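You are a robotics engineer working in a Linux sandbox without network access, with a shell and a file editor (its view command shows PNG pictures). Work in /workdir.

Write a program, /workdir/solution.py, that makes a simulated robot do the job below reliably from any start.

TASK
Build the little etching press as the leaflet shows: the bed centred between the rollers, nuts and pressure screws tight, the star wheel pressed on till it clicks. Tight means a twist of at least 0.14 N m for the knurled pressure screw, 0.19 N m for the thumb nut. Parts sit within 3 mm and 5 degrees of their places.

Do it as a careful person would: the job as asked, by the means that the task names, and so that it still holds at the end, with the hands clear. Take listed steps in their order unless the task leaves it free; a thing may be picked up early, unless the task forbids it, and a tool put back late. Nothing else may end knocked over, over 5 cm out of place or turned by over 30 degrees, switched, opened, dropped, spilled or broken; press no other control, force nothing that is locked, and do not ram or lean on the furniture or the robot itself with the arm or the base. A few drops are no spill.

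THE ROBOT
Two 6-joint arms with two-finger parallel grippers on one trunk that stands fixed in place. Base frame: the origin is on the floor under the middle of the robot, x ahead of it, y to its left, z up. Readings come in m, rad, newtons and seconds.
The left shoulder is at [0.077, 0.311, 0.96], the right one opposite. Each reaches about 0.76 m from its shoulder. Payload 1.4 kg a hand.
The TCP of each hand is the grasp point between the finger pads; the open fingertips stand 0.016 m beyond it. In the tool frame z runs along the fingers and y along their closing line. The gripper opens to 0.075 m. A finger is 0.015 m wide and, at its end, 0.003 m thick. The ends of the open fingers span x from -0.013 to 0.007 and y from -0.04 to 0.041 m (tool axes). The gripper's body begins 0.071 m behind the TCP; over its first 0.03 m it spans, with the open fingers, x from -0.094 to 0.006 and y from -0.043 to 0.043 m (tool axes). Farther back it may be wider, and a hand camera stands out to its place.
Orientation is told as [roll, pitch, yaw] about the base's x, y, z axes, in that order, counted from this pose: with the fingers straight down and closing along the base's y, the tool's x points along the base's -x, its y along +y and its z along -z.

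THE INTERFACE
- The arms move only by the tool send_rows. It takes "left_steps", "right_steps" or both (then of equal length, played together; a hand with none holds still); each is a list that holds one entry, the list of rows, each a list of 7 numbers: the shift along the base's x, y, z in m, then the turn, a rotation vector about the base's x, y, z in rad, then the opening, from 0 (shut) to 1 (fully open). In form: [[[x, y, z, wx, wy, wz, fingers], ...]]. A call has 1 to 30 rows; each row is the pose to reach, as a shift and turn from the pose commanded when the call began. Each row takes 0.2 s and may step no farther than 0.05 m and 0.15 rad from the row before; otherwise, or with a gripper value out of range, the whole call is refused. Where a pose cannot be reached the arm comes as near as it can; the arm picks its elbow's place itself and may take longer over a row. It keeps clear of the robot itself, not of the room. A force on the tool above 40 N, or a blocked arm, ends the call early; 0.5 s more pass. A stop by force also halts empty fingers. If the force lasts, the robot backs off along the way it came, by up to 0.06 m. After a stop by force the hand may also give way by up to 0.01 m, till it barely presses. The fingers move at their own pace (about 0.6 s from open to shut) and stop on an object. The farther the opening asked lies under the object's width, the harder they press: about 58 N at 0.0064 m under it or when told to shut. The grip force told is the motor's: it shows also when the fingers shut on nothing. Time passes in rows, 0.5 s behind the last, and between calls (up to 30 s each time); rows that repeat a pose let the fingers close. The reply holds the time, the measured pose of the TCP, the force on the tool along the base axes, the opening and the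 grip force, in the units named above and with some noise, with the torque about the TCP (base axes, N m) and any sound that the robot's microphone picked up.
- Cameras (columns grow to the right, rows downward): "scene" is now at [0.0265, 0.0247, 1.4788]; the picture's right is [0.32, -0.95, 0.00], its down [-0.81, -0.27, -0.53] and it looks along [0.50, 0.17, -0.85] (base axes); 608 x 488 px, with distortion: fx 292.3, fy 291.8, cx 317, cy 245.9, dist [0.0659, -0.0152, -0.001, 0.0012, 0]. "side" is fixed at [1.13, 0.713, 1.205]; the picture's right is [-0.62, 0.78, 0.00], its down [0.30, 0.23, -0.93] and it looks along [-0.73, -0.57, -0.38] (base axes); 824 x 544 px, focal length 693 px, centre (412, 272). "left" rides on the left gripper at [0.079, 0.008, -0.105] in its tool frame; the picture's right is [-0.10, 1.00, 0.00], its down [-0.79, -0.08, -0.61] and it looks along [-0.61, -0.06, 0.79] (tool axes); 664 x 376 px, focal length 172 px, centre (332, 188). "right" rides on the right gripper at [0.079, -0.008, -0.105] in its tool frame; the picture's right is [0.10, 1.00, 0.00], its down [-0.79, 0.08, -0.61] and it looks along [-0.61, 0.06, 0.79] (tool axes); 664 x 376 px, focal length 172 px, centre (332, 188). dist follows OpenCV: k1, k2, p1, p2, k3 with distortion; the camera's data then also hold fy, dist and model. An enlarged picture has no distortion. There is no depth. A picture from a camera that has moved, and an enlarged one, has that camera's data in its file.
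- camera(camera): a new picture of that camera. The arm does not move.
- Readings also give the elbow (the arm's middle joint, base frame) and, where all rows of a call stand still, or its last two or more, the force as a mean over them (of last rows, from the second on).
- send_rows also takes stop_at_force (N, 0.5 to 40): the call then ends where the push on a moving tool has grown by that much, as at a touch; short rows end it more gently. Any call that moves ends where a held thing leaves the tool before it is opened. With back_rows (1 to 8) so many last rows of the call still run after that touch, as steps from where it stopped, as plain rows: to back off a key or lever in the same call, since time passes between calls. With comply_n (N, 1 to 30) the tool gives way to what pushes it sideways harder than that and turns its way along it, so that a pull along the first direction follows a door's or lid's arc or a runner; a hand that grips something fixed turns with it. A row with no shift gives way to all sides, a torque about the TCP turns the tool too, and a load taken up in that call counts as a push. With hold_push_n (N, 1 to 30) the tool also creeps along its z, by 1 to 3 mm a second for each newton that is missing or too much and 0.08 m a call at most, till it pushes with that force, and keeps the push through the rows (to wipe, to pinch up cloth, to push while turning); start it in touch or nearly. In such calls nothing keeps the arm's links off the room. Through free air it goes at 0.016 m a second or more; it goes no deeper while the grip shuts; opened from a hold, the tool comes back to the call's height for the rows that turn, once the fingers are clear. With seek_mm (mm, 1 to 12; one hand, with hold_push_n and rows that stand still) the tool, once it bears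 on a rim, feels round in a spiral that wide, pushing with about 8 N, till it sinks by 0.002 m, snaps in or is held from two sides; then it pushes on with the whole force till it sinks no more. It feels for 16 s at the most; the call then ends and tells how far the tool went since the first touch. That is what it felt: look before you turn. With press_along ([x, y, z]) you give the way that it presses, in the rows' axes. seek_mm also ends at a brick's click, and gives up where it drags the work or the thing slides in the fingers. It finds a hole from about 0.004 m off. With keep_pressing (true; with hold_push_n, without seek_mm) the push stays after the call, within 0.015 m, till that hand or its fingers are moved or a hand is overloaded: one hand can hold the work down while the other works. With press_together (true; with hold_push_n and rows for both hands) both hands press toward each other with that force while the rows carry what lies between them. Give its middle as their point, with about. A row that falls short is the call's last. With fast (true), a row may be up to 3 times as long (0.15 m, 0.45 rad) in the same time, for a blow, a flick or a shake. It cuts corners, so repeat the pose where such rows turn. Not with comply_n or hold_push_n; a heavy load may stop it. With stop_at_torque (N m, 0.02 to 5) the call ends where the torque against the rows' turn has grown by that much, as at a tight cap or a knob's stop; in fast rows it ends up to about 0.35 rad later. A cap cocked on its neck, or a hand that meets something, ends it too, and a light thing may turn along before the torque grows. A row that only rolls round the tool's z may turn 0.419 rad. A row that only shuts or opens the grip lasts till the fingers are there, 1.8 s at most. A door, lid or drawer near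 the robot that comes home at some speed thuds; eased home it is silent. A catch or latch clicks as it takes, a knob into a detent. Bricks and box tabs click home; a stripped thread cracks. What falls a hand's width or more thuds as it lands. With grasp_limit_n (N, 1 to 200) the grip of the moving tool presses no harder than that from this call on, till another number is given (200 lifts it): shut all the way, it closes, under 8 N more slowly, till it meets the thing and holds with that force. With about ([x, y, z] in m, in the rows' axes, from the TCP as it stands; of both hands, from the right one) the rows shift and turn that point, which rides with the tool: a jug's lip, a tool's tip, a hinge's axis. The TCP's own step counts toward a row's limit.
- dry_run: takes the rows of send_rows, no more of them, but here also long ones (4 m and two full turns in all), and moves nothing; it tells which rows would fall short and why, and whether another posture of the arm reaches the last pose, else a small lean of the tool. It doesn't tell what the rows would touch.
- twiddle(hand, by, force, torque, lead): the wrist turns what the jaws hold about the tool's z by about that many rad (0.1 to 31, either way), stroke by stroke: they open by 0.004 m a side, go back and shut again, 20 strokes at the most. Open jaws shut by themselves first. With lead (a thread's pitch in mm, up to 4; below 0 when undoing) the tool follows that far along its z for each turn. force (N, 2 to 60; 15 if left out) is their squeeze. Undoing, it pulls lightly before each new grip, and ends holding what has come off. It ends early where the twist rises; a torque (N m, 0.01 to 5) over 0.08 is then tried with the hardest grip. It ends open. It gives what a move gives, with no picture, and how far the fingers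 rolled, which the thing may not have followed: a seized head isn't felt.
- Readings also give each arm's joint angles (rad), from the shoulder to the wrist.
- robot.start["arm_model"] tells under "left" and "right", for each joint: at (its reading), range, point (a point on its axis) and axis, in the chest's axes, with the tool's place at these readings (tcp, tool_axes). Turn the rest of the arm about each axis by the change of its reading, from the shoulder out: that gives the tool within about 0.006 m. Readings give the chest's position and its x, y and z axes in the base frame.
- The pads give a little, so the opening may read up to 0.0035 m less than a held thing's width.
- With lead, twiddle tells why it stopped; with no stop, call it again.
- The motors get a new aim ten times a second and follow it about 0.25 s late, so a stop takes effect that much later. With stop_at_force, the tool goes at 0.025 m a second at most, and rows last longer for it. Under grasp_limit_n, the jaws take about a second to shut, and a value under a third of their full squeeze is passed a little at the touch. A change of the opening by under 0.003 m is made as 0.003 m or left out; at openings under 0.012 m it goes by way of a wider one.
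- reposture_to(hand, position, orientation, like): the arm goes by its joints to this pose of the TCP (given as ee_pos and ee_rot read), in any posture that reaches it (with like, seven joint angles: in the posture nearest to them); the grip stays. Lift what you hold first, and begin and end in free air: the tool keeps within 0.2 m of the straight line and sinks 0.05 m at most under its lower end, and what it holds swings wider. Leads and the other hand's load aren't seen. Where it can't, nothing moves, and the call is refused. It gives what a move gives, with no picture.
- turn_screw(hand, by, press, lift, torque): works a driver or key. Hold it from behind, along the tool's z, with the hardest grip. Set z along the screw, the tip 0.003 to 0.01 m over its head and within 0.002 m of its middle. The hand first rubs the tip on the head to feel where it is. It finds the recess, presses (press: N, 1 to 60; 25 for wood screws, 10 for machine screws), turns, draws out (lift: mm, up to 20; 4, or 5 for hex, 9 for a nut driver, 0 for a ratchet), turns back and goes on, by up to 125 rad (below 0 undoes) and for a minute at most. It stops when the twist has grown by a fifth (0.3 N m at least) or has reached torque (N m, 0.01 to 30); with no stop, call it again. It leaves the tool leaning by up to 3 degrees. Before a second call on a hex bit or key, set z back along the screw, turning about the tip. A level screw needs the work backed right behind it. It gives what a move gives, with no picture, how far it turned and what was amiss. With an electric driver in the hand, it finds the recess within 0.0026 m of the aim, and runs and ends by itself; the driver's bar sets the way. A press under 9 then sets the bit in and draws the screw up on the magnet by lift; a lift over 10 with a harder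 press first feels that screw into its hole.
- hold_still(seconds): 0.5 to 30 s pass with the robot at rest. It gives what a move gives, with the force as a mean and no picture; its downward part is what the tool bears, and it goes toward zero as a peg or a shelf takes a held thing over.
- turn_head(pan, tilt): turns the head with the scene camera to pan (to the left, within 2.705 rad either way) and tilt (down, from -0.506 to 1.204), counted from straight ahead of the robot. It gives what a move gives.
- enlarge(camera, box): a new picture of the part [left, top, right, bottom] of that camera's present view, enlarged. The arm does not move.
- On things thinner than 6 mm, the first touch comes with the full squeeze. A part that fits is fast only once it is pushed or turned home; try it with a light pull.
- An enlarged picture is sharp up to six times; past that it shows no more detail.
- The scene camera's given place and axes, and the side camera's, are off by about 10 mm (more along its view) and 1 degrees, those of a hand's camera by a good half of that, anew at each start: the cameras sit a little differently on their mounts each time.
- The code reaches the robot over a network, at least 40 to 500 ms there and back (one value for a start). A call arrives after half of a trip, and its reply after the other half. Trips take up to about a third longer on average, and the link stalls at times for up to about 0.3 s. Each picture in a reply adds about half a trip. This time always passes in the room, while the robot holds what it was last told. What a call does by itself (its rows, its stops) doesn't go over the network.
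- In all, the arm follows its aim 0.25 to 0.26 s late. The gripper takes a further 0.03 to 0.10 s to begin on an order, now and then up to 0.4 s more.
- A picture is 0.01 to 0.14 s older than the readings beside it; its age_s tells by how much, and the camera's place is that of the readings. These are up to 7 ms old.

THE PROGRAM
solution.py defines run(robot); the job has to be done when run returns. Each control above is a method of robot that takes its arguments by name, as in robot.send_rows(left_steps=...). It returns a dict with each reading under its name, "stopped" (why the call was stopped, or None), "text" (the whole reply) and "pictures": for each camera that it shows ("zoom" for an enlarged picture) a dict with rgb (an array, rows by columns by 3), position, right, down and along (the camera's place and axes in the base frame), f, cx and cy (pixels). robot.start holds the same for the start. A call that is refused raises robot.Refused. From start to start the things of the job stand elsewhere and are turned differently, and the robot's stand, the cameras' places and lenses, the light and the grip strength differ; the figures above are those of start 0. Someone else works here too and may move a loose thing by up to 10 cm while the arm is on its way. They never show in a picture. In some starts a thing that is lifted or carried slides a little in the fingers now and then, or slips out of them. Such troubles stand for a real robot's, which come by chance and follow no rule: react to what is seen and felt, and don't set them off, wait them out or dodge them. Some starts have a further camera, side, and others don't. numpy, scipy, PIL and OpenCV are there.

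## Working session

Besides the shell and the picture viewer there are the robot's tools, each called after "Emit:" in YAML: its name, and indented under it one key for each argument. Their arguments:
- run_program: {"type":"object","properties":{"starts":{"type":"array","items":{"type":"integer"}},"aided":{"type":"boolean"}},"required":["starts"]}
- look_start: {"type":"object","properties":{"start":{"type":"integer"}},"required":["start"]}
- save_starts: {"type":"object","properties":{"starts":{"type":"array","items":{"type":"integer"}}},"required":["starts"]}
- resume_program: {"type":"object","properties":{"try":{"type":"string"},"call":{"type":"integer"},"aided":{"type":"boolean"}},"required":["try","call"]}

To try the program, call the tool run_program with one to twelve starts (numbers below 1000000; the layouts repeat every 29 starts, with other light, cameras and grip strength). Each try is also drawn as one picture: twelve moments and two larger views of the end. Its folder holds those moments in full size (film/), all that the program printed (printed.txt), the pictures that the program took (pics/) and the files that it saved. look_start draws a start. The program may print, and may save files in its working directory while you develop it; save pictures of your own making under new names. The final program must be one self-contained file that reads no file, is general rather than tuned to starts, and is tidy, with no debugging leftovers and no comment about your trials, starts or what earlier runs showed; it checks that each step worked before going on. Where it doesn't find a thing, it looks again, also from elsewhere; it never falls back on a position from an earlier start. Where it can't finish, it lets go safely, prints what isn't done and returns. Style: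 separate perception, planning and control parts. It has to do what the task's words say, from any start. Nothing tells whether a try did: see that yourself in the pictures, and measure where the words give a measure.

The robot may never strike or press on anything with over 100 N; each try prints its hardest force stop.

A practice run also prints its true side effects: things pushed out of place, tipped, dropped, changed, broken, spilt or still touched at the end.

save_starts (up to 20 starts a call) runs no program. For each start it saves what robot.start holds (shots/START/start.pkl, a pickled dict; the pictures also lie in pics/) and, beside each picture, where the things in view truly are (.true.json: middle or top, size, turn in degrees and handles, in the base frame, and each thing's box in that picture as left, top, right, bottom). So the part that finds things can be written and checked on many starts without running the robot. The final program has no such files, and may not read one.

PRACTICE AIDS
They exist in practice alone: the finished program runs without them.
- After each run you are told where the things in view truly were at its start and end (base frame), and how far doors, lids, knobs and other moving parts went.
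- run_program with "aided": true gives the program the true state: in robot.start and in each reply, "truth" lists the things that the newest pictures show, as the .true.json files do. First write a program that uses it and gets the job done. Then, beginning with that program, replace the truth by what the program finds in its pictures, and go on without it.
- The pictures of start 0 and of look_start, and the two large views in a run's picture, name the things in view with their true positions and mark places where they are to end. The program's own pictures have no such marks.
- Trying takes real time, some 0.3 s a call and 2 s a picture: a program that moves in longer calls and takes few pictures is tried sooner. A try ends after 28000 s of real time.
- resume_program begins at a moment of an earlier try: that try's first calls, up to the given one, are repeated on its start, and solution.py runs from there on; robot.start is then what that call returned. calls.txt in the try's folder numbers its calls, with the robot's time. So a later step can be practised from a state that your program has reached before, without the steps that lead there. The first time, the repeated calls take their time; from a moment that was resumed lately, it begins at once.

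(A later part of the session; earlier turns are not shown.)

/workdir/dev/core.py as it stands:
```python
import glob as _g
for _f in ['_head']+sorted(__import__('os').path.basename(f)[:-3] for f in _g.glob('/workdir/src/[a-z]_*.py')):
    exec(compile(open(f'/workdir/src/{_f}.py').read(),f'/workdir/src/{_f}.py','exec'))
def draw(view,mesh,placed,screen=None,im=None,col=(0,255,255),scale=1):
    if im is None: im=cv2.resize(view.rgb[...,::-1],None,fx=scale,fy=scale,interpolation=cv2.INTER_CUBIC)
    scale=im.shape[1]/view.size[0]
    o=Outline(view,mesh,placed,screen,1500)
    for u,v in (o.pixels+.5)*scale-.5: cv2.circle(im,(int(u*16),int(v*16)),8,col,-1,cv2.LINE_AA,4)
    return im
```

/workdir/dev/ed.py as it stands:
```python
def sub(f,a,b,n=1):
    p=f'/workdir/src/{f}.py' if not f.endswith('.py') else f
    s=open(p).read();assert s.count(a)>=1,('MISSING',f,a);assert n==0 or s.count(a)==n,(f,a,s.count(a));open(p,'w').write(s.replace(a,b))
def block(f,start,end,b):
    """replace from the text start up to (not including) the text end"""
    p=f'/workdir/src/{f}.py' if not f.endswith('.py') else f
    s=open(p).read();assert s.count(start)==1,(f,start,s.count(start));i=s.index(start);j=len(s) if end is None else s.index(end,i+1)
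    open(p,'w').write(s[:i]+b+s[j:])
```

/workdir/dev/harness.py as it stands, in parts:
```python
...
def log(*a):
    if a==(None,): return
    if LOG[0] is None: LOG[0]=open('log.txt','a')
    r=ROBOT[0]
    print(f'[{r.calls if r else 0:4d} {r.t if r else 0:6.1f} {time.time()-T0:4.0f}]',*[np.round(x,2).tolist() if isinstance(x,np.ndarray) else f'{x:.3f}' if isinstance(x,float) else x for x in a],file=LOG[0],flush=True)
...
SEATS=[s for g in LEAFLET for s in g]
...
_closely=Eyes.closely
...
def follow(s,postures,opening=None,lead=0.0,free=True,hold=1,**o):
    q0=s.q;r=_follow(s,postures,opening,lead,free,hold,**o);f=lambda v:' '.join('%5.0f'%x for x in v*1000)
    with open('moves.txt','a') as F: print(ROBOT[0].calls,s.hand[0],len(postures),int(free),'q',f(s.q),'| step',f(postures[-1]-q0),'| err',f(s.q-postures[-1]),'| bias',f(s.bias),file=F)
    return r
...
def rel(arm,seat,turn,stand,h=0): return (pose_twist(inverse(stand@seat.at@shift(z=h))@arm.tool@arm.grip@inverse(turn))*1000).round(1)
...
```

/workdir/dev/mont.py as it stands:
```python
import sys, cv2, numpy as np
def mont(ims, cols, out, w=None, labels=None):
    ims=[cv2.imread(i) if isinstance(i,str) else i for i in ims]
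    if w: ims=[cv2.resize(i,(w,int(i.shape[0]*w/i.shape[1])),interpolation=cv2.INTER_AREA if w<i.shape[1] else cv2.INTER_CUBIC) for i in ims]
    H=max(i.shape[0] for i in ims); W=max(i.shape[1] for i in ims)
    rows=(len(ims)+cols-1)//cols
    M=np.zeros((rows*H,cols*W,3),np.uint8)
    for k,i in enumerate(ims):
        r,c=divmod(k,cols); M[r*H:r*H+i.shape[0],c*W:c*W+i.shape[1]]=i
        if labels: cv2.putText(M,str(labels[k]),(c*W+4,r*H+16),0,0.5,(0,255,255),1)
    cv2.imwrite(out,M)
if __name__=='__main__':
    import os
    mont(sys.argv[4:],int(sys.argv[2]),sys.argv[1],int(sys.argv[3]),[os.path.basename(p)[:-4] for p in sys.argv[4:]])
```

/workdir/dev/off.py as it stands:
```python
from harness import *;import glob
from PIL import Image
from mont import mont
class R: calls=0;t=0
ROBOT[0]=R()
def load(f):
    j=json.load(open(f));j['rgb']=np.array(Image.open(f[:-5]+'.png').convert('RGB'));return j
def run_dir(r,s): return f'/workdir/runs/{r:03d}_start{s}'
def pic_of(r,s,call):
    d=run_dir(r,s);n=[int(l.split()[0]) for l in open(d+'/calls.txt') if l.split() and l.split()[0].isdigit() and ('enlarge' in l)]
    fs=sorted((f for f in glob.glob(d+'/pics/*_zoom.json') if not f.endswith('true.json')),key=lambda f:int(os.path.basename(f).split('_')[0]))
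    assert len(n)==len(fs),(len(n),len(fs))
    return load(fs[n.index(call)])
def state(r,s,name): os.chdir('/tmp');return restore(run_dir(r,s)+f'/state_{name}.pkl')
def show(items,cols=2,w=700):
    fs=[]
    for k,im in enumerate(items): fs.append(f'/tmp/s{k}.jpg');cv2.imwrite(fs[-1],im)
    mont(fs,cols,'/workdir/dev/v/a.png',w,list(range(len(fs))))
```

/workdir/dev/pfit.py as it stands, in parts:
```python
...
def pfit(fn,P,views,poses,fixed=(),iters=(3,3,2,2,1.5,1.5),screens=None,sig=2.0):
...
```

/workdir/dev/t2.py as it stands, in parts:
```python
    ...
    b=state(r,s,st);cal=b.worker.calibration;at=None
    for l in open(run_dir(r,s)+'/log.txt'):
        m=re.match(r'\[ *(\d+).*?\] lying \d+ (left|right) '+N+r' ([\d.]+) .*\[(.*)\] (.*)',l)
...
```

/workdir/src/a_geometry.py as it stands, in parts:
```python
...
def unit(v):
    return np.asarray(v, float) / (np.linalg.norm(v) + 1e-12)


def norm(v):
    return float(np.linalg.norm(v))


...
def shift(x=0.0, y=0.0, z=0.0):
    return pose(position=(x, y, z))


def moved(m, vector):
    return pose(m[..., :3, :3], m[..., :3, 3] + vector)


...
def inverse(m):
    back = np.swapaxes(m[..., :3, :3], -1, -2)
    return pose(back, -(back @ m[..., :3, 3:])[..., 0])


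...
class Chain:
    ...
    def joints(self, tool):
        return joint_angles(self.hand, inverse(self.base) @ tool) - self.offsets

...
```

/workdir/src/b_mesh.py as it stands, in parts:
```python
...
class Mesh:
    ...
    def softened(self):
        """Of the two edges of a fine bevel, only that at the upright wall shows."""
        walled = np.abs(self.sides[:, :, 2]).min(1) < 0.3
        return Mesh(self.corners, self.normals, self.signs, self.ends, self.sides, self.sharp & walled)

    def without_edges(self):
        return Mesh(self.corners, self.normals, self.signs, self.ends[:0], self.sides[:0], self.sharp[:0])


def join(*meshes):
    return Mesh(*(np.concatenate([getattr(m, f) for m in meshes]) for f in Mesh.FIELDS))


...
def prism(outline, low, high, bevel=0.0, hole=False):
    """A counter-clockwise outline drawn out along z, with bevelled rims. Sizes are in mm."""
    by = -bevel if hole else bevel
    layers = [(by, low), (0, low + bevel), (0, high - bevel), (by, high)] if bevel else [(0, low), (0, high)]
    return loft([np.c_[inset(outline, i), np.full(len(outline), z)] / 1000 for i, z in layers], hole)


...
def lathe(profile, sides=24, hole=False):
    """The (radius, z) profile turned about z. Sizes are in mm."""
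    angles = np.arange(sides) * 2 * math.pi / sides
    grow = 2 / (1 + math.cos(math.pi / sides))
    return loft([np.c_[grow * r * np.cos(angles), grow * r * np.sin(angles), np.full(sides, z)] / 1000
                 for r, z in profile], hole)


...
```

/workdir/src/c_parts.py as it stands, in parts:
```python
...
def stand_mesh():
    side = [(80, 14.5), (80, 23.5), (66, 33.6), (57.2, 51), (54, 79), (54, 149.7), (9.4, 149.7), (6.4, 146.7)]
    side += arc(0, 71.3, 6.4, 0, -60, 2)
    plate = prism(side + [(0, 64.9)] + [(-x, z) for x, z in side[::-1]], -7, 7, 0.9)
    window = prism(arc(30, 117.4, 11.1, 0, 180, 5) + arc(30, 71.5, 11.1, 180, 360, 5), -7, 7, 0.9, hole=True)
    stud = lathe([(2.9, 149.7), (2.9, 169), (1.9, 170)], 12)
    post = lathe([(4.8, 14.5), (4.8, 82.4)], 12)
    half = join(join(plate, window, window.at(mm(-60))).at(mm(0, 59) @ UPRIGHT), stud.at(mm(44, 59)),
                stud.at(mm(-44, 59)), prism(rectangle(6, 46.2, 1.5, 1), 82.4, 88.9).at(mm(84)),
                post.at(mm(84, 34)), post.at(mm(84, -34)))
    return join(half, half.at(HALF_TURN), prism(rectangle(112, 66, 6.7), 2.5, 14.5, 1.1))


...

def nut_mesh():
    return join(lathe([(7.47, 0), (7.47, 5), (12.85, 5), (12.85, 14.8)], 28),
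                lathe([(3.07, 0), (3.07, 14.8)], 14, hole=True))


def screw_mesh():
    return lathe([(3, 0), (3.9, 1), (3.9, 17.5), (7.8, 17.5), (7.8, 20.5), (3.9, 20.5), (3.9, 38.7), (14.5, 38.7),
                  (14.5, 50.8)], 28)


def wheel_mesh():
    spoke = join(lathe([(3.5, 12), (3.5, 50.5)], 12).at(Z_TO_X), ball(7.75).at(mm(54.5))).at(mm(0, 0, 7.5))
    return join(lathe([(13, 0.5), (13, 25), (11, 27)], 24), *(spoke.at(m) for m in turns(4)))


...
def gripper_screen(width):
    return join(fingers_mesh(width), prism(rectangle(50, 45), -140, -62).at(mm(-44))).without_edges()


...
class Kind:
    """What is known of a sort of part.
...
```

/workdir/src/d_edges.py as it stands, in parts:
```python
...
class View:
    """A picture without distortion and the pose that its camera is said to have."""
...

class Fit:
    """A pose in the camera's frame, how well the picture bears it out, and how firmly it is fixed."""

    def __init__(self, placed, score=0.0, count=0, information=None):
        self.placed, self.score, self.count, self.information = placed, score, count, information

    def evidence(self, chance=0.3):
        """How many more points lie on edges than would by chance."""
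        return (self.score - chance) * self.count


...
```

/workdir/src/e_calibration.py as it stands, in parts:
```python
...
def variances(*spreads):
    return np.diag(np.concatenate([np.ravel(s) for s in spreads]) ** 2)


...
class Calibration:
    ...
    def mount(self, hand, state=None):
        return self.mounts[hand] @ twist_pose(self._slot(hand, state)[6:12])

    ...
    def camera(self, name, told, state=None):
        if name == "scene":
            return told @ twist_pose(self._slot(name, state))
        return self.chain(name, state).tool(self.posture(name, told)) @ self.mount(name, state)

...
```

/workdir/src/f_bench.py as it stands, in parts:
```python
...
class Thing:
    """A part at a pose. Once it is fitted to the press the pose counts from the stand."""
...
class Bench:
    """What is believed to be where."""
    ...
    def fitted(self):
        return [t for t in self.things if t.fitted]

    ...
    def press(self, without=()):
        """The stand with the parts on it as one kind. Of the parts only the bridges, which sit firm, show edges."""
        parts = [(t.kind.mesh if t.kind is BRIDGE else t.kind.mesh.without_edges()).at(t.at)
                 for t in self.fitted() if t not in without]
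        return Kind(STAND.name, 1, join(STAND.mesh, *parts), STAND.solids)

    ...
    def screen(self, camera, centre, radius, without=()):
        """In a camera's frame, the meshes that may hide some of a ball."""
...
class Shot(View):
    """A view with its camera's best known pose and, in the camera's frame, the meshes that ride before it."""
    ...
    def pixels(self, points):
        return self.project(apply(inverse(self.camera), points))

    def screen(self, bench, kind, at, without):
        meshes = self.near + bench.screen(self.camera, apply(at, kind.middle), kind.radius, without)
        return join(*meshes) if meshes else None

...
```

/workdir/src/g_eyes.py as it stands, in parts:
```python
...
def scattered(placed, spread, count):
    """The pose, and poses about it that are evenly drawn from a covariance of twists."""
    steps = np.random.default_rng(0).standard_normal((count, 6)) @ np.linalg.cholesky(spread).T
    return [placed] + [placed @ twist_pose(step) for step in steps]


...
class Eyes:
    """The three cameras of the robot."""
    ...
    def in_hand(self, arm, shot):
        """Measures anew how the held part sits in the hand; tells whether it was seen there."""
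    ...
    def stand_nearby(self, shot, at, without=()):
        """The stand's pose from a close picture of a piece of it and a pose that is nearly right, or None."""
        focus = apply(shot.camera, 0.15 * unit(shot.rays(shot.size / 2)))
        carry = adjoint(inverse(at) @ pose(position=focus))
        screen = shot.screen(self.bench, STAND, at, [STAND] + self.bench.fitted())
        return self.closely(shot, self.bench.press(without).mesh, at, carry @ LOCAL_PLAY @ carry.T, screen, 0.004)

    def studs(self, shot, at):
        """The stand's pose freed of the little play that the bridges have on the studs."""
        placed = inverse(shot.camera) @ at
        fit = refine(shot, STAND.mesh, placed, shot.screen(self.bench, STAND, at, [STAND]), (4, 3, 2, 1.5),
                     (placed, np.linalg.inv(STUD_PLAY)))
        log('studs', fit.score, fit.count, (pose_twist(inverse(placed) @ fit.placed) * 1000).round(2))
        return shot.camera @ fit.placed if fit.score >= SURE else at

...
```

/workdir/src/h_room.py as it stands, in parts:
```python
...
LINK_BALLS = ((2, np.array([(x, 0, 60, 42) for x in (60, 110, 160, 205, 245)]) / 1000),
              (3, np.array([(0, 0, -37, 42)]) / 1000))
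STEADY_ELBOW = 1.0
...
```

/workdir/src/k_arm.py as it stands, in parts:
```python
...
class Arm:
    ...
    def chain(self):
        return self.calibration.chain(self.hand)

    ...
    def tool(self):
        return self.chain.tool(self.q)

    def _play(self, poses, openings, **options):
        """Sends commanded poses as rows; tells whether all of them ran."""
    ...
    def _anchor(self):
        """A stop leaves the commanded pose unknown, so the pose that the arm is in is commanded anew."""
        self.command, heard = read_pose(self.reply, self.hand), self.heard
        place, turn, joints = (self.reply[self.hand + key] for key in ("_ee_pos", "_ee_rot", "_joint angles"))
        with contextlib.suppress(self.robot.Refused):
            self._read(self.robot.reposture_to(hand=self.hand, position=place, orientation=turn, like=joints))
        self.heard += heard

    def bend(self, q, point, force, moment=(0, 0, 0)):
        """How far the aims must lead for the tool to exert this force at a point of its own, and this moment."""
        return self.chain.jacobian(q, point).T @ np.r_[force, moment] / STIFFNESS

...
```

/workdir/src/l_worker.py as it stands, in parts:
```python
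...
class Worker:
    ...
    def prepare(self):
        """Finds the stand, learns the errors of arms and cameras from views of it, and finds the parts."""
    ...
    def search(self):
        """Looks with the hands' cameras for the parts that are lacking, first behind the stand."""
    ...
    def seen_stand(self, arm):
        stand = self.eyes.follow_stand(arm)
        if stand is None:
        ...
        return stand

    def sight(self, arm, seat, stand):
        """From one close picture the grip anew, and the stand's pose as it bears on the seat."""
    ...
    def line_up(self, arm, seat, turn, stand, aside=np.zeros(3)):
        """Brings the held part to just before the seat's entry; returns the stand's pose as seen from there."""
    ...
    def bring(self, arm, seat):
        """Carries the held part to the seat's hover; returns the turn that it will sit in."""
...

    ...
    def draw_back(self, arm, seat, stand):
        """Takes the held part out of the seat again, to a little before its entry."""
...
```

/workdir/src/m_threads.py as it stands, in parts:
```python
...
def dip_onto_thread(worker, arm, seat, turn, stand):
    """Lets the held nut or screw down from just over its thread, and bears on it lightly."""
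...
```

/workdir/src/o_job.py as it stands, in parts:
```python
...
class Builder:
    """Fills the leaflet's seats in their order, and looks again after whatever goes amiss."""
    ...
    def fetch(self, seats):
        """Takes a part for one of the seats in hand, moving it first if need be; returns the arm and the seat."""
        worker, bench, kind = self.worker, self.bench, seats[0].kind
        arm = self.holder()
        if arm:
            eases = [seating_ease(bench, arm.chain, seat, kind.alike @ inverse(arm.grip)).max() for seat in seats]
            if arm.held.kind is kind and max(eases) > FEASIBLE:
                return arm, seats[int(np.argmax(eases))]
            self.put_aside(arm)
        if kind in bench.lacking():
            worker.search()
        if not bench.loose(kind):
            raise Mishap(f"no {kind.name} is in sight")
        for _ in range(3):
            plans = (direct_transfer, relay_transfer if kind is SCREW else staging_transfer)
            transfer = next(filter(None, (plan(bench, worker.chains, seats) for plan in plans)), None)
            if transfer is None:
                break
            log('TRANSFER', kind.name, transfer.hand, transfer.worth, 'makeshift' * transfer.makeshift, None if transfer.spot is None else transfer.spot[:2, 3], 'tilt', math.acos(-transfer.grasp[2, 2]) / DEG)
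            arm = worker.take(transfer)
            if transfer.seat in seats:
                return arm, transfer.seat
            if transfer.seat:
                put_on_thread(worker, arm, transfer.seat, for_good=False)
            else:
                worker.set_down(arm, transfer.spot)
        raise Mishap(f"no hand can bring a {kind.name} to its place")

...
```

```bash
cd /workdir/dev; cat > t4.py <<'E'
from off import *
import re
items=[]
for r,s in ((39,0),(39,1),(39,9),(39,13),(39,17),(35,3),(35,8),(35,0)):
    cur='';done=0;L=open(run_dir(r,s)+'/log.txt').readlines()
    for i,l in enumerate(L):
        t=l[l.find(']')+2:].strip();c=l[1:].split()[0]
        if t.startswith('TRANSFER'): cur=t
        if t.startswith('DONE'): done+=1
        if t.startswith('seen') and 'nut' in cur and eval(t[5:])[2]<6.6:
            nxt=[x for x in L[i:] if 'DONE' in x or '] seen' in x][1:2]
            if not nxt or 'DONE' not in nxt[0]: continue
            xy=eval(nxt[0][nxt[0].rfind('['):]);seat=[q for q in SEATS if q.kind is NUT and norm(q.at[:2,3]*1000-xy)<1][0]
            b=state(r,s,str(done));w=b.worker;cal=w.calibration;hand=cur.split()[3];mount=cal.mount(hand)
            shot=Shot(pic_of(r,s,int(c)),hand,cal,[gripper_screen(.0245).at(inverse(mount))])
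            at=b.bench.stand@seat.at@shift(z=.006)
            f=search(shot,NUT.mesh,scattered(inverse(shot.camera)@at,variances([.002]*3,[.01]*3),8),.004,join(shot.near[0],b.bench.press().mesh.without_edges().at(inverse(shot.camera)@b.bench.stand)))
            shot.near.append(NUT.mesh.without_edges().at(f.placed))
            stand=moved(b.bench.stand,(shot.camera@f.placed)[:3,3]-at[:3,3]-[.001,0,0])
            seen=_closely(w.eyes,shot,b.bench.press().mesh,stand,variances([.001]*3,[.003]*3),shot.screen(b.bench,STAND,stand,[STAND]+b.bench.fitted()),.004) if 0 else None
            items.append((r,s,int(c),done,hand,SEATS.index(seat),f.placed,stand));print(r,s,c,hand,xy,'%.2f'%f.score)
pickle.dump(items,open('/workdir/dev/entered.pkl','wb'))
E
python t4.py | wc -l
cat > t5.py <<'E'
from off import *
import harness
Eyes.closely=harness._closely;core.log=lambda *a:None
items=pickle.load(open('/workdir/dev/entered.pkl','rb'));C=[]
for r,s,c,done,hand,k,placed,stand in items:
    b=state(r,s,str(done));C.append((b,pic_of(r,s,c),hand,SEATS[k],placed,stand))
def ev(tag,verbose=False,ims=None):
    out=[]
    for (b,pic,hand,seat,placed,stand),it in zip(C,items):
        w=b.worker;cal=w.calibration;mount=cal.mount(hand);shot=Shot(pic,hand,cal,[gripper_screen(.0245).at(inverse(mount))])
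        arm=w.arms[hand];arm.held=Thing(NUT,None);arm.grip=mount@placed
        for _ in range(2): w.eyes.in_hand(arm,shot)
        shot.near.append(NUT.mesh.without_edges().at(inverse(mount)@arm.grip))
        for _ in range(2):
            seen=w.eyes.stand_nearby(shot,stand)
            stand=stand if seen is None else w.eyes.studs(shot,seen)
        nut=shot.camera@inverse(mount)@arm.grip;home=stand@seat.at;cam=shot.camera[:3,3];d=unit((home[:3,3]-cam)*[1,1,0]);e=nut[:3,3]-home[:3,3]
        kin=(b.bench.stand@seat.at)[:3,3]
        out.append([e@d,e@np.cross(EZ,d),e[2],(nut[:3,3]-kin)@d,(home[:3,3]-kin)@d])
        if verbose: print(it[:3],(seat.at[:2,3]*1000).round(),(np.array(out[-1])*1000).round(1))
        if ims is not None: ims.append(draw(shot,join(b.bench.press().mesh,NUT.mesh.at(inverse(stand)@nut)),inverse(shot.camera)@stand,shot.near[0]))
    out=np.array(out)*1000;print(tag,'mean',out.mean(0).round(2),'sd',out.std(0).round(2));return out
if __name__=='__main__':
    ims=[];o=ev('now',True,ims);show([ims[k] for k in np.argsort(-np.abs(o[:,0]))[:4]],2,800)
E
python t5.py
```

```text
26
(39, 0, 637) [44. 59.] [-0.1 -0.   7.5  2.3  2.4]
(39, 0, 763) [ 44. -59.] [ 2.4 -0.1  6.   1.7 -0.7]
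(39, 0, 1073) [-44.  59.] [ 1.5 -0.   5.2  1.8  0.3]
(39, 0, 1202) [-44. -59.] [ 2.3 -0.2  5.8  1.  -1.3]
(39, 1, 414) [44. 59.] [ 0.8  0.1  6.6 -0.5 -1.3]
(39, 1, 573) [ 44. -59.] [1.8 0.1 7.3 2.4 0.6]
(39, 1, 700) [-44. -59.] [ 0.3  0.2  6.5 -0.1 -0.4]
(39, 1, 805) [-44.  59.] [-0.4  0.   6.6  0.   0.5]
(39, 9, 400) [44. 59.] [ 0.7 -0.2  6.6  0.1 -0.6]
(39, 9, 633) [ 44. -59.] [ 0.5 -0.1  6.8  1.3  0.8]
(39, 9, 838) [-44. -59.] [ 0.5 -0.   6.3 -0.2 -0.7]
(39, 9, 955) [-44.  59.] [-0.6 -0.1  6.6 -0.4  0.2]
(39, 13, 462) [44. 59.] [ 1.3 -0.1  6.5 -0.2 -1.5]
(39, 13, 629) [ 44. -59.] [ 1.9 -0.6  6.6  1.4 -0.5]
(39, 13, 868) [-44.  59.] [ 0.4  0.   6.7  0.1 -0.2]
(39, 13, 982) [-44. -59.] [ 0.1 -0.   6.3 -0.7 -0.8]
(39, 17, 685) [ 44. -59.] [ 3.3 -0.1  6.4  1.7 -1.7]
(39, 17, 935) [44. 59.] [ 2.5 -0.5  6.4  0.2 -2.2]
(39, 17, 1078) [-44. -59.] [ 0.4  0.2  6.5 -1.7 -2. ]
(39, 17, 1201) [-44.  59.] [-0.8 -0.2  7.   0.4  1.2]
(35, 3, 461) [ 44. -59.] [ 1.8  0.2  6.6  0.4 -1.4]
(35, 3, 601) [-44.  59.] [-0.2  0.1  6.5  1.   1.2]
(35, 3, 695) [-44. -59.] [-0.2 -0.   6.7 -1.7 -1.5]
(35, 8, 383) [ 44. -59.] [ 0.8 -0.   6.3 -0.4 -1.2]
(35, 8, 475) [44. 59.] [0.2 0.1 6.7 0.3 0.1]
(35, 0, 618) [ 44. -59.] [0.3 0.1 6.4 0.3 0. ]
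now mean [ 0.83 -0.05  6.51  0.41 -0.42] sd [1.05 0.18 0.43 1.04 1.09]
```

View /workdir/dev/v/a.png

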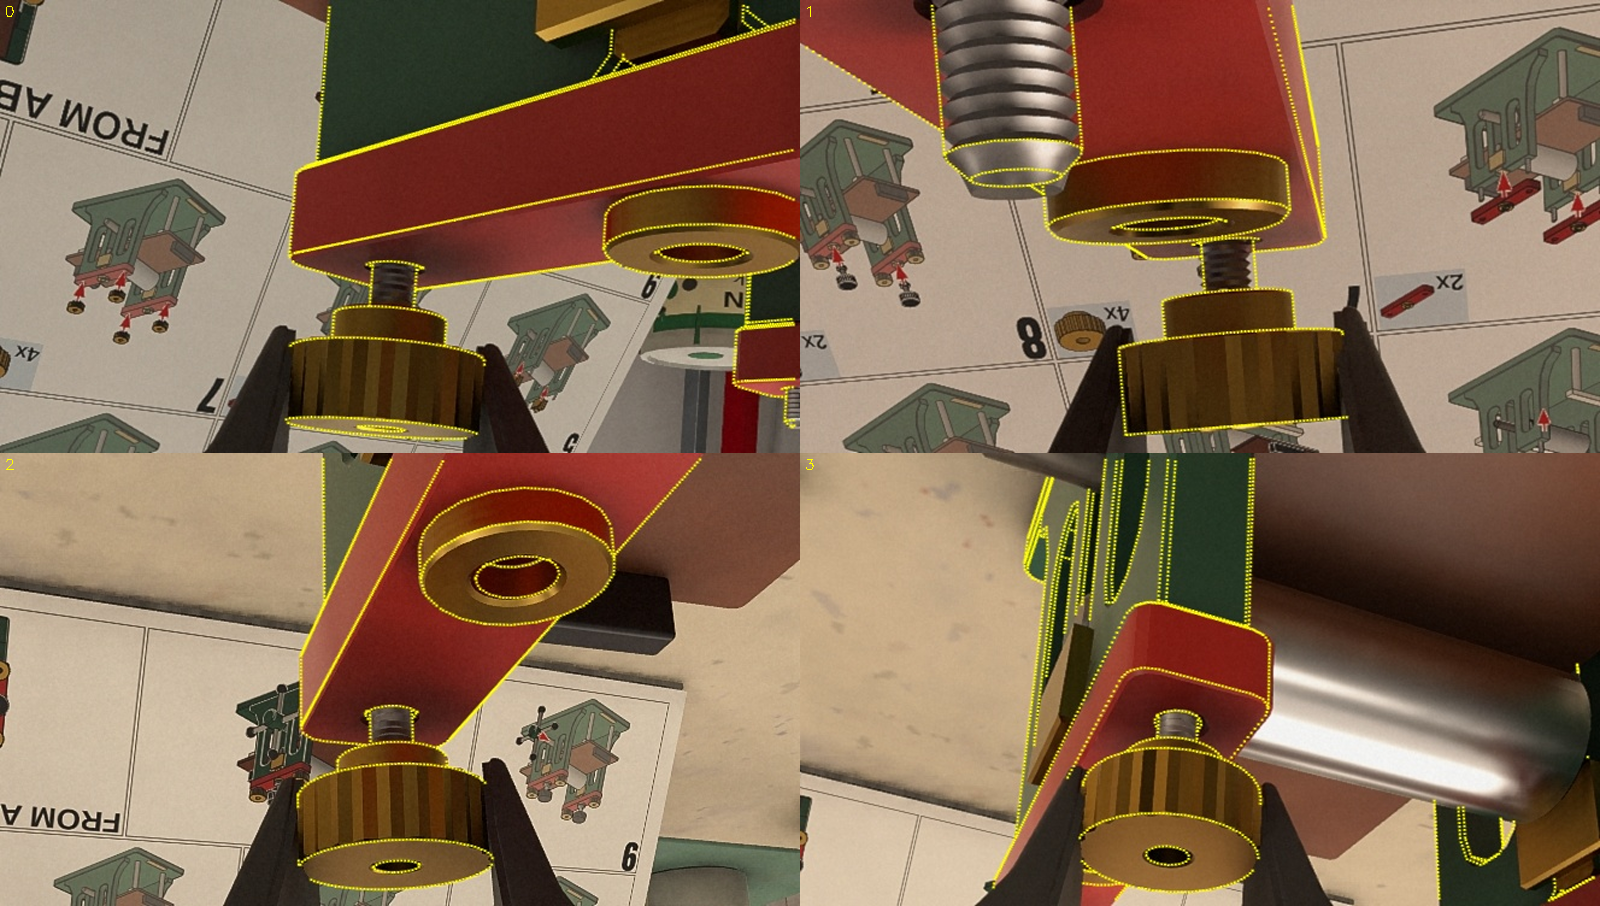

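```bash
cd /workdir/dev; cat > t6.py <<'E'
from t5 import *
from pfit import pfit
def tones(self, blur, k=30):
    if blur not in self._tones:
        smooth = cv2.GaussianBlur(self.rgb.astype(np.float32), (0, 0), blur)
        self._tones[blur] = smooth
    return self._tones[blur]
def edge_profiles(view, pixels, across, span, blur):
    offsets = np.arange(-span - 1, span + 2, dtype=np.float32)
    grid = pixels[:, None] + across[:, None] * offsets[:, None]
    along = np.c_[across[:, 1], -across[:, 0]][:, None]
    colours = sum(cv2.remap(view.tones(blur), (grid + s * along).astype(np.float32), None, cv2.INTER_LINEAR, borderMode=cv2.BORDER_REPLICATE) for s in (-1.5, 0, 1.5)) / 3
    lin=(np.exp(colours)-30).clip(0)**G[0]
    return [np.linalg.norm(c[:, 2:] - c[:, :-2], axis=2) / 2 for c in (colours,lin)]
G=[1]
def nearest_edges(view, pixels, across, reach):
    span = int(2.5 * reach + 2)
    strength,lin = edge_profiles(view, pixels, across, span, 0.9 if reach < 5 else 1.4)
    before, here, after = strength[:, :-2], strength[:, 1:-1], strength[:, 2:]
    peak = (here >= before) & (here > after) & (here > EDGE_FAINT)
    offsets = np.arange(-span + 1, span) + 0.5 * (before - after) / np.minimum(before - 2 * here + after, -1e-6)
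    clearness = peak * here / (here + EDGE_CLEAR)
    best = (clearness * np.exp(-0.5 * (np.clip(offsets, -span, span) / reach) ** 2)).argmax(1)
    rows = np.arange(len(best))
    b,h,a=(lin[rows,best+k] for k in range(3))
    fine=np.clip(0.5*(b-a)/np.minimum(b-2*h+a,-1e-6),-1,1)+best-span+1
    return fine, clearness[rows, best]
def top(P):
    side = [(80, 14.5), (80, 23.5), (66, 33.6), (57.2, 51), (P['X'], 79), (P['X'], P['Z']), (9.4, P['Z']), (6.4, P['Z']-3)]
    side += arc(0, 71.3, 6.4, 0, -60, 2)
    plate = prism(side + [(0, 64.9)] + [(-x, z) for x, z in side[::-1]], -P['t'], P['t'], P['b'])
    window = prism(arc(P['wx'], P['wz'], P['wr'], 0, 180, 5) + arc(P['wx'], 71.5, P['wr'], 180, 360, 5), -P['t'], P['t'], P['b'], hole=True)
    stud = lathe([(P['r'], P['Z']), (P['r'], P['c']), (P['e'], P['T'])], 12)
    half = join(join(plate, window, window.at(mm(-2*P['wx']))).at(mm(0, 59) @ UPRIGHT), stud.at(mm(44, 59)), stud.at(mm(-44, 59)),BRIDGE.mesh.at(mm(0,59,150)))
    return join(half, half.at(HALF_TURN))
def nut(P): return join(lathe([(P['r'], 0), (P['r'], P['k']), (P['R'], P['k']), (P['R'], P['T'])], 28), lathe([(P['h'], 0), (P['h'], P['T'])], 14, hole=True))
def refit():
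    V=[];P=[];S=[];PN=[];SN=[]
    for (b,pic,hand,seat,placed,stand) in C:
        w=b.worker;cal=w.calibration;mount=cal.mount(hand);shot=Shot(pic,hand,cal,[gripper_screen(.0245).at(inverse(mount)),NUT.mesh.without_edges().at(placed)])
        st=w.eyes.stand_nearby(shot,stand)
        if st is None: continue
        V.append(shot);P.append(inverse(shot.camera)@st);S.append(join(*shot.near,*[t.kind.mesh.without_edges().at(P[-1]@t.at) for t in b.bench.fitted() if t.kind is not BRIDGE]))
        PN.append(placed);SN.append(join(shot.near[0],b.bench.press().mesh.without_edges().at(P[-1])))
    pfit(top,dict(X=54,Z=150,t=7,b=.9,wx=30,wz=117.7,wr=11.1,r=2.9,c=169,e=1.7,T=170.5),V,P,screens=S,iters=(2,2,1.5,1.5))
    pfit(nut,dict(r=7.5,k=5,R=12.85,T=14.8,h=3.07),V,PN,('r',),screens=SN,iters=(2,2,1.5,1.5))
if __name__=='__main__':
    refit()
    core.nearest_edges=nearest_edges
    import pfit as pf;pf.nearest_edges=nearest_edges
    ev('linear');refit();G[0]=2.2;ev('gamma')
E
python t6.py | grep -v '^\['
```

```text
X=54.22, Z=149.93, t=7.00, b=0.96, wx=30.26, wz=117.80, wr=11.06, r=2.83, c=168.64, e=1.89, T=170.28
k=5.12, R=12.96, T=15.02, h=3.29
linear mean [ 0.19  0.01  6.53 -0.4  -0.59] sd [0.89 0.17 0.39 0.93 1.08]
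X=54.17, Z=149.92, t=7.03, b=0.96, wx=30.19, wz=117.72, wr=11.13, r=2.83, c=168.62, e=1.90, T=170.27
k=5.07, R=12.92, T=15.03, h=3.47
gamma mean [-0.18 -0.01  6.54 -0.84 -0.66] sd [0.93 0.19 0.37 0.99 1.09]
```

```bash
cd /workdir/dev; python - <<'E'
from ed import *
block('d_edges','def edge_profiles','class Fit','''def edge_profiles(view, pixels, across, span, blur):
    """How fast the tone and the colour change along each point's normal, at offsets -span .. span."""
    offsets = np.arange(-span - 1, span + 2, dtype=np.float32)
    grid = pixels[:, None] + across[:, None] * offsets[:, None]
    along = np.c_[across[:, 1], -across[:, 0]][:, None]
    tones = sum(cv2.remap(view.tones(blur), (grid + s * along).astype(np.float32), None, cv2.INTER_LINEAR,
                          borderMode=cv2.BORDER_REPLICATE) for s in (-1.5, 0, 1.5)) / 3
    return [np.linalg.norm(c[:, 2:] - c[:, :-2], axis=2) / 2 for c in (tones, np.exp(tones))]


def nearest_edges(view, pixels, across, reach):
    """For each point the offset of the likeliest edge about reach pixels around it, and its clearness.

    Tones choose the edge; colours, which don't draw it to its dark side, tell just where it is."""
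    span = int(2.5 * reach + 2)
    strength, change = edge_profiles(view, pixels, across, span, 0.9 if reach < 5 else 1.4)
    here, offsets = strength[:, 1:-1], np.arange(-span + 1, span)
    peak = (here >= strength[:, :-2]) & (here > strength[:, 2:]) & (here > EDGE_FAINT)
    clearness = peak * here / (here + EDGE_CLEAR)
    best = (clearness * np.exp(-0.5 * (offsets / reach) ** 2)).argmax(1)
    rows = np.arange(len(best))
    before, top, after = (change[rows, best + k] for k in range(3))
    fine = np.clip(0.5 * (before - after) / np.minimum(before - 2 * top + after, -1e-6), -1, 1)
    return offsets[best] + fine, clearness[rows, best]


''')
sub('c_parts','(54, 79), (54, 149.7), (9.4, 149.7), (6.4, 146.7)]','(54.1, 79), (54.1, 149.9), (9.4, 149.9), (6.4, 146.9)]')
sub('c_parts','arc(30, 117.4, 11.1','arc(30, 117.6, 11.1')
sub('c_parts','[(2.9, 149.7), (2.9, 169), (1.9, 170)]','[(2.85, 149.9), (2.85, 168.6), (1.9, 170.2)]')
sub('c_parts','''lathe([(7.47, 0), (7.47, 5), (12.85, 5), (12.85, 14.8)], 28),
                lathe([(3.07, 0), (3.07, 14.8)], 14, hole=True))''','''lathe([(7.5, 0), (7.5, 5.05), (12.92, 5.05), (12.92, 15)], 28),
                lathe([(3.3, 0), (3.3, 15)], 14, hole=True))''')
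E
cat > t7.py <<'E'
from t5 import *
from pfit import pfit
from t6 import nut
o=ev('new');print(o[:,0].round(1))
p=Bench.press
Bench.press=lambda s,without=():Kind('s',1,join(STAND.mesh,*[t.kind.mesh.without_edges().at(t.at) for t in s.fitted()]),STAND.solids)
o=ev('stand only');print(o[:,0].round(1))
Bench.press=lambda s,without=():Kind('s',1,join(STAND.mesh.without_edges(),*[(t.kind.mesh if t.kind is BRIDGE else t.kind.mesh.without_edges()).at(t.at) for t in s.fitted()]),STAND.solids)
core.LOCAL_PLAY=variances([.0008]*3,[.003,.003,.006])
o=ev('bridge only');print(o[:,0].round(1))
Bench.press=p
o=ev('both, looser yaw');print(o[:,0].round(1))
def scr(P):
    return lathe([(3, 0), (P['r'], 1), (P['r'], P['a']), (P['c'], P['a']), (P['c'], P['b']), (P['r'], P['b']), (P['r'], P['k']), (P['R'], P['k']),(P['R'], 51)], 28)
for N,fn,P0,fx in (('thumb nut',nut,dict(r=7.5,k=5,R=12.85,T=14.8,h=3.07),('r',)),('pressure screw',scr,dict(r=3.9,a=18.7,b=21.7,c=8,k=38.7,R=14.4),('R',))):
    I=pickle.load(open(f'/tmp/{N}.pkl','rb'));V=[View(i[0]) for i in I];P=[i[1] for i in I];S=[i[2] for i in I]
    Q,poses=pfit(fn,P0,V,P,fx,screens=S,iters=(3,2,2,1.5,1.5,1.5))
E
python t7.py | grep -v '^\[0\.[0-9]*,'
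```

```text
new mean [ 1.53  0.04  6.07  0.89 -0.64] sd [1.02 0.18 0.64 0.87 1.01]
[ 3.7  3.   2.2  3.2  3.   0.9  1.3  0.5  2.1 -0.6  1.3  0.4  2.   2.1
  1.1  0.9  2.   2.4  1.4 -0.1  1.9  0.7  0.6  1.8  1.   1.2]
stand only mean [ 1.8   0.06  5.82  0.89 -0.91] sd [1.18 0.12 0.61 0.87 1.32]
[2.  2.2 1.9 3.3 3.4 0.  1.5 1.1 2.5 2.9 1.7 1.  1.9 0.9 1.2 1.2 1.2 2.1
 1.3 1.2 0.4 6.1 0.9 2.6 1.2 1.2]
bridge only mean [ 1.67  0.07  6.02  0.89 -0.77] sd [0.94 0.23 0.66 0.87 0.92]
[3.9 2.8 2.6 3.2 3.1 1.  1.6 0.8 2.1 1.4 1.4 0.8 2.  2.2 2.3 0.4 1.9 1.7
 1.5 0.4 2.2 0.1 0.6 1.6 0.5 1.2]
both, looser yaw mean [ 1.51  0.04  6.07  0.89 -0.62] sd [1.04 0.18 0.63 0.87 1.03]
[ 3.7  3.   2.2  3.2  3.1  0.9  1.3  0.5  2.1 -0.6  1.3  0.3  2.   2.2
  1.3  0.8  1.9  2.3  1.4 -0.3  2.1  0.5  0.6  1.6  1.   1.2]
k=4.96, R=13.04, T=14.74, h=3.39
r=3.83, a=19.08, b=22.03, c=7.71, k=38.65
```

```bash
cd /workdir/dev; cat > t7.py <<'E'
from t5 import *
from pfit import pfit
def nut(P): return join(lathe([(P['r']-P['a'],0),(P['r'], P['a']), (P['r'], P['k']), (P['R']-P['b'], P['k']), (P['R'], P['k']+P['b']), (P['R'], P['T']-P['c']), (P['R']-P['c'], P['T'])], 28), lathe([(P['h'], 0), (P['h'], P['T']-.4),(P['h']+.4, P['T'])], 14, hole=True)).softened()
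I=pickle.load(open(f'/tmp/thumb nut.pkl','rb'));V=[View(i[0]) for i in I][::2];P=[i[1] for i in I][::2];S=[i[2] for i in I][::2]
for (b,pic,hand,seat,placed,stand) in C:
    cal=b.worker.calibration;mount=cal.mount(hand);shot=Shot(pic,hand,cal,[gripper_screen(.0245).at(inverse(mount))])
    V.append(shot);P.append(placed);S.append(join(shot.near[0],b.bench.press().mesh.without_edges().at(inverse(shot.camera)@stand)))
Q,_=pfit(nut,dict(r=7.5,a=.3,k=5,b=.3,R=12.9,T=15,c=.4,h=3.2),V,P,('r',),screens=S,iters=(3,2,2,1.5,1.5,1.5))
for k in (1,.995):
    NUT.mesh=nut({a:max(v*k,.01) for a,v in Q.items()});o=ev('bevel');print(o[:,0].round(1))
E
python t7.py | grep -v '^\[0\.[0-9]*,'
```

```text
a=0.06, k=5.11, b=0.03, R=13.18, T=15.19, c=0.28, h=3.46
bevel mean [ 1.34  0.02  6.02  0.7  -0.64] sd [1.14 0.2  0.64 0.9  1.03]
[ 3.4  3.3  2.   3.2  3.3  0.3  1.2  0.7  2.  -1.   0.9  0.2  1.4  1.8
  1.1  1.1  1.2  2.6  1.4 -0.3  1.3 -0.3  0.4  2.   0.7  1. ]
bevel mean [ 0.7   0.02  6.21  0.06 -0.64] sd [1.13 0.2  0.56 0.89 1.03]
[ 2.7  2.7  1.4  2.5  2.7 -0.3  0.5  0.1  1.3 -1.7  0.3 -0.5  0.8  1.2
  0.4  0.5  0.7  1.8  0.7 -0.9  0.8 -0.9 -0.1  1.3  0.1  0.3]
```

```bash
cd /workdir/dev; python - <<'E'
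from ed import *
block('c_parts','def nut_mesh','def wheel_mesh','''def nut_mesh():
    return join(lathe([(7.44, 0), (7.44, 5.05), (12.95, 5.05), (12.95, 14.72), (12.67, 15)], 28),
                lathe([(3.4, 0), (3.4, 14.6), (3.8, 15)], 14, hole=True)).softened()


def screw_mesh():
    return lathe([(3, 0), (3.85, 1), (3.85, 18.9), (7.75, 18.9), (7.75, 21.8), (3.85, 21.8), (3.85, 38.5), (14.4, 38.5),
                  (14.4, 50.8)], 28)


''')
sub('h_room','''              (3, np.array([(0, 0, -37, 42)]) / 1000))''','''              (3, np.array([(0, 0, -37, 42), (50, 0, -74, 36), (75, 0, -74, 36)]) / 1000))''')
E
python - <<'E'
from t5 import *
o=ev('x');print(o[:,0].round(1))
import glob
B=np.array([[float(x) for x in l.split('bias')[1].split()] for f in glob.glob('/workdir/runs/039_*/moves.txt') if '20' not in f for l in open(f)])
print(np.percentile(B,[.1,1,50,99,99.9],axis=0))
E
cat > exp.py <<'E'
from harness import *
def main(old):
    b=Builder(ROBOT[0]);w=b.worker;w.prepare()
    for seats in (LEAFLET[5],):
        arm,seat=b.fetch(seats);turn=w.bring(arm,seat);stand=w.seen_stand(arm)
        for n,(far,method) in enumerate(itertools.product((1.5,-1.5,2.2,-2.2,1.2,-1.2),('sweep','seek','shake'))):
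            deep=unit((arm.tool@w.calibration.mount(arm.hand))[:3,2]*[1,1,0])
            stand=w.line_up(arm,seat,turn,stand,deep*far/1000);dip_onto_thread(w,arm,seat,turn,stand)
            stand=w.sight(arm,seat,stand);log('EXP',method,far,'before',rel(arm,seat,turn,stand)[:3])
            point=arm.grip[:3,3];base=arm.tool
            if method=='sweep':
                for lean in (1,-1):
                    arm.press(moved(base,lean*.003*deep-.001*EZ),point,2*lean*deep-2*EZ,6)
                    stand=w.sight(arm,seat,stand);log('EXP    ',lean,rel(arm,seat,turn,stand)[:3],arm.force)
            elif method=='shake':
                t=np.arange(1,25);side=np.cross(EZ,deep)
                xs=np.interp(t,[0,6,18,24],[0,1,-1,0]);ys=np.where(t%4<2,1,-1)*(t<23)
                for part in (slice(0,7),slice(7,19)):
                    qs=np.array([arm.chain.joints(moved(base,.003*x*deep+.0005*y*side-.001*EZ)) for x,y in zip(xs[part],ys[part])])
                    arm.follow(qs,lead=np.array([arm.bend(q,point,1.5*x*deep+1*y*side-2*EZ) for q,x,y in zip(qs,xs[part],ys[part])]),free=False)
                    stand=w.sight(arm,seat,stand);log('EXP    ',rel(arm,seat,turn,stand)[:3],arm.force)
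            else:
                try:
                    arm._play([arm.command]*3,[0]*3,hold_push_n=4,seek_mm=3,press_along=[0,0,-1]);log('EXPTEXT',arm.reply['text'][:0]);arm._anchor()
                except Exception as e: log('EXP',e)
                stand=w.sight(arm,seat,stand);log('EXP    ',rel(arm,seat,turn,stand)[:3],arm.force)
            w.draw_back(arm,seat,stand);stand=w.seen_stand(arm)
E
echo "exp" > flags.txt
```

```text
x mean [-0.02  0.04  6.48 -0.65 -0.63] sd [1.06 0.21 0.43 0.86 1.01]
[ 2.1  1.7  0.6  1.8  1.6 -0.9 -0.1 -0.8  0.7 -2.4 -0.5 -1.3  0.1  0.4
 -0.3  0.   0.1  0.9  0.1 -1.4 -0.  -1.5 -1.   0.5 -0.7 -0.5]
[[ -4.    -11.    -19.    -32.458 -42.    -21.   ]
 [ -4.     -7.    -16.    -13.29  -30.    -12.   ]
 [  0.      1.     -1.      4.      0.      0.   ]
 [ 12.     25.29   21.     28.     11.     11.   ]
 [ 15.     41.     26.     33.     39.729  16.   ]]
```

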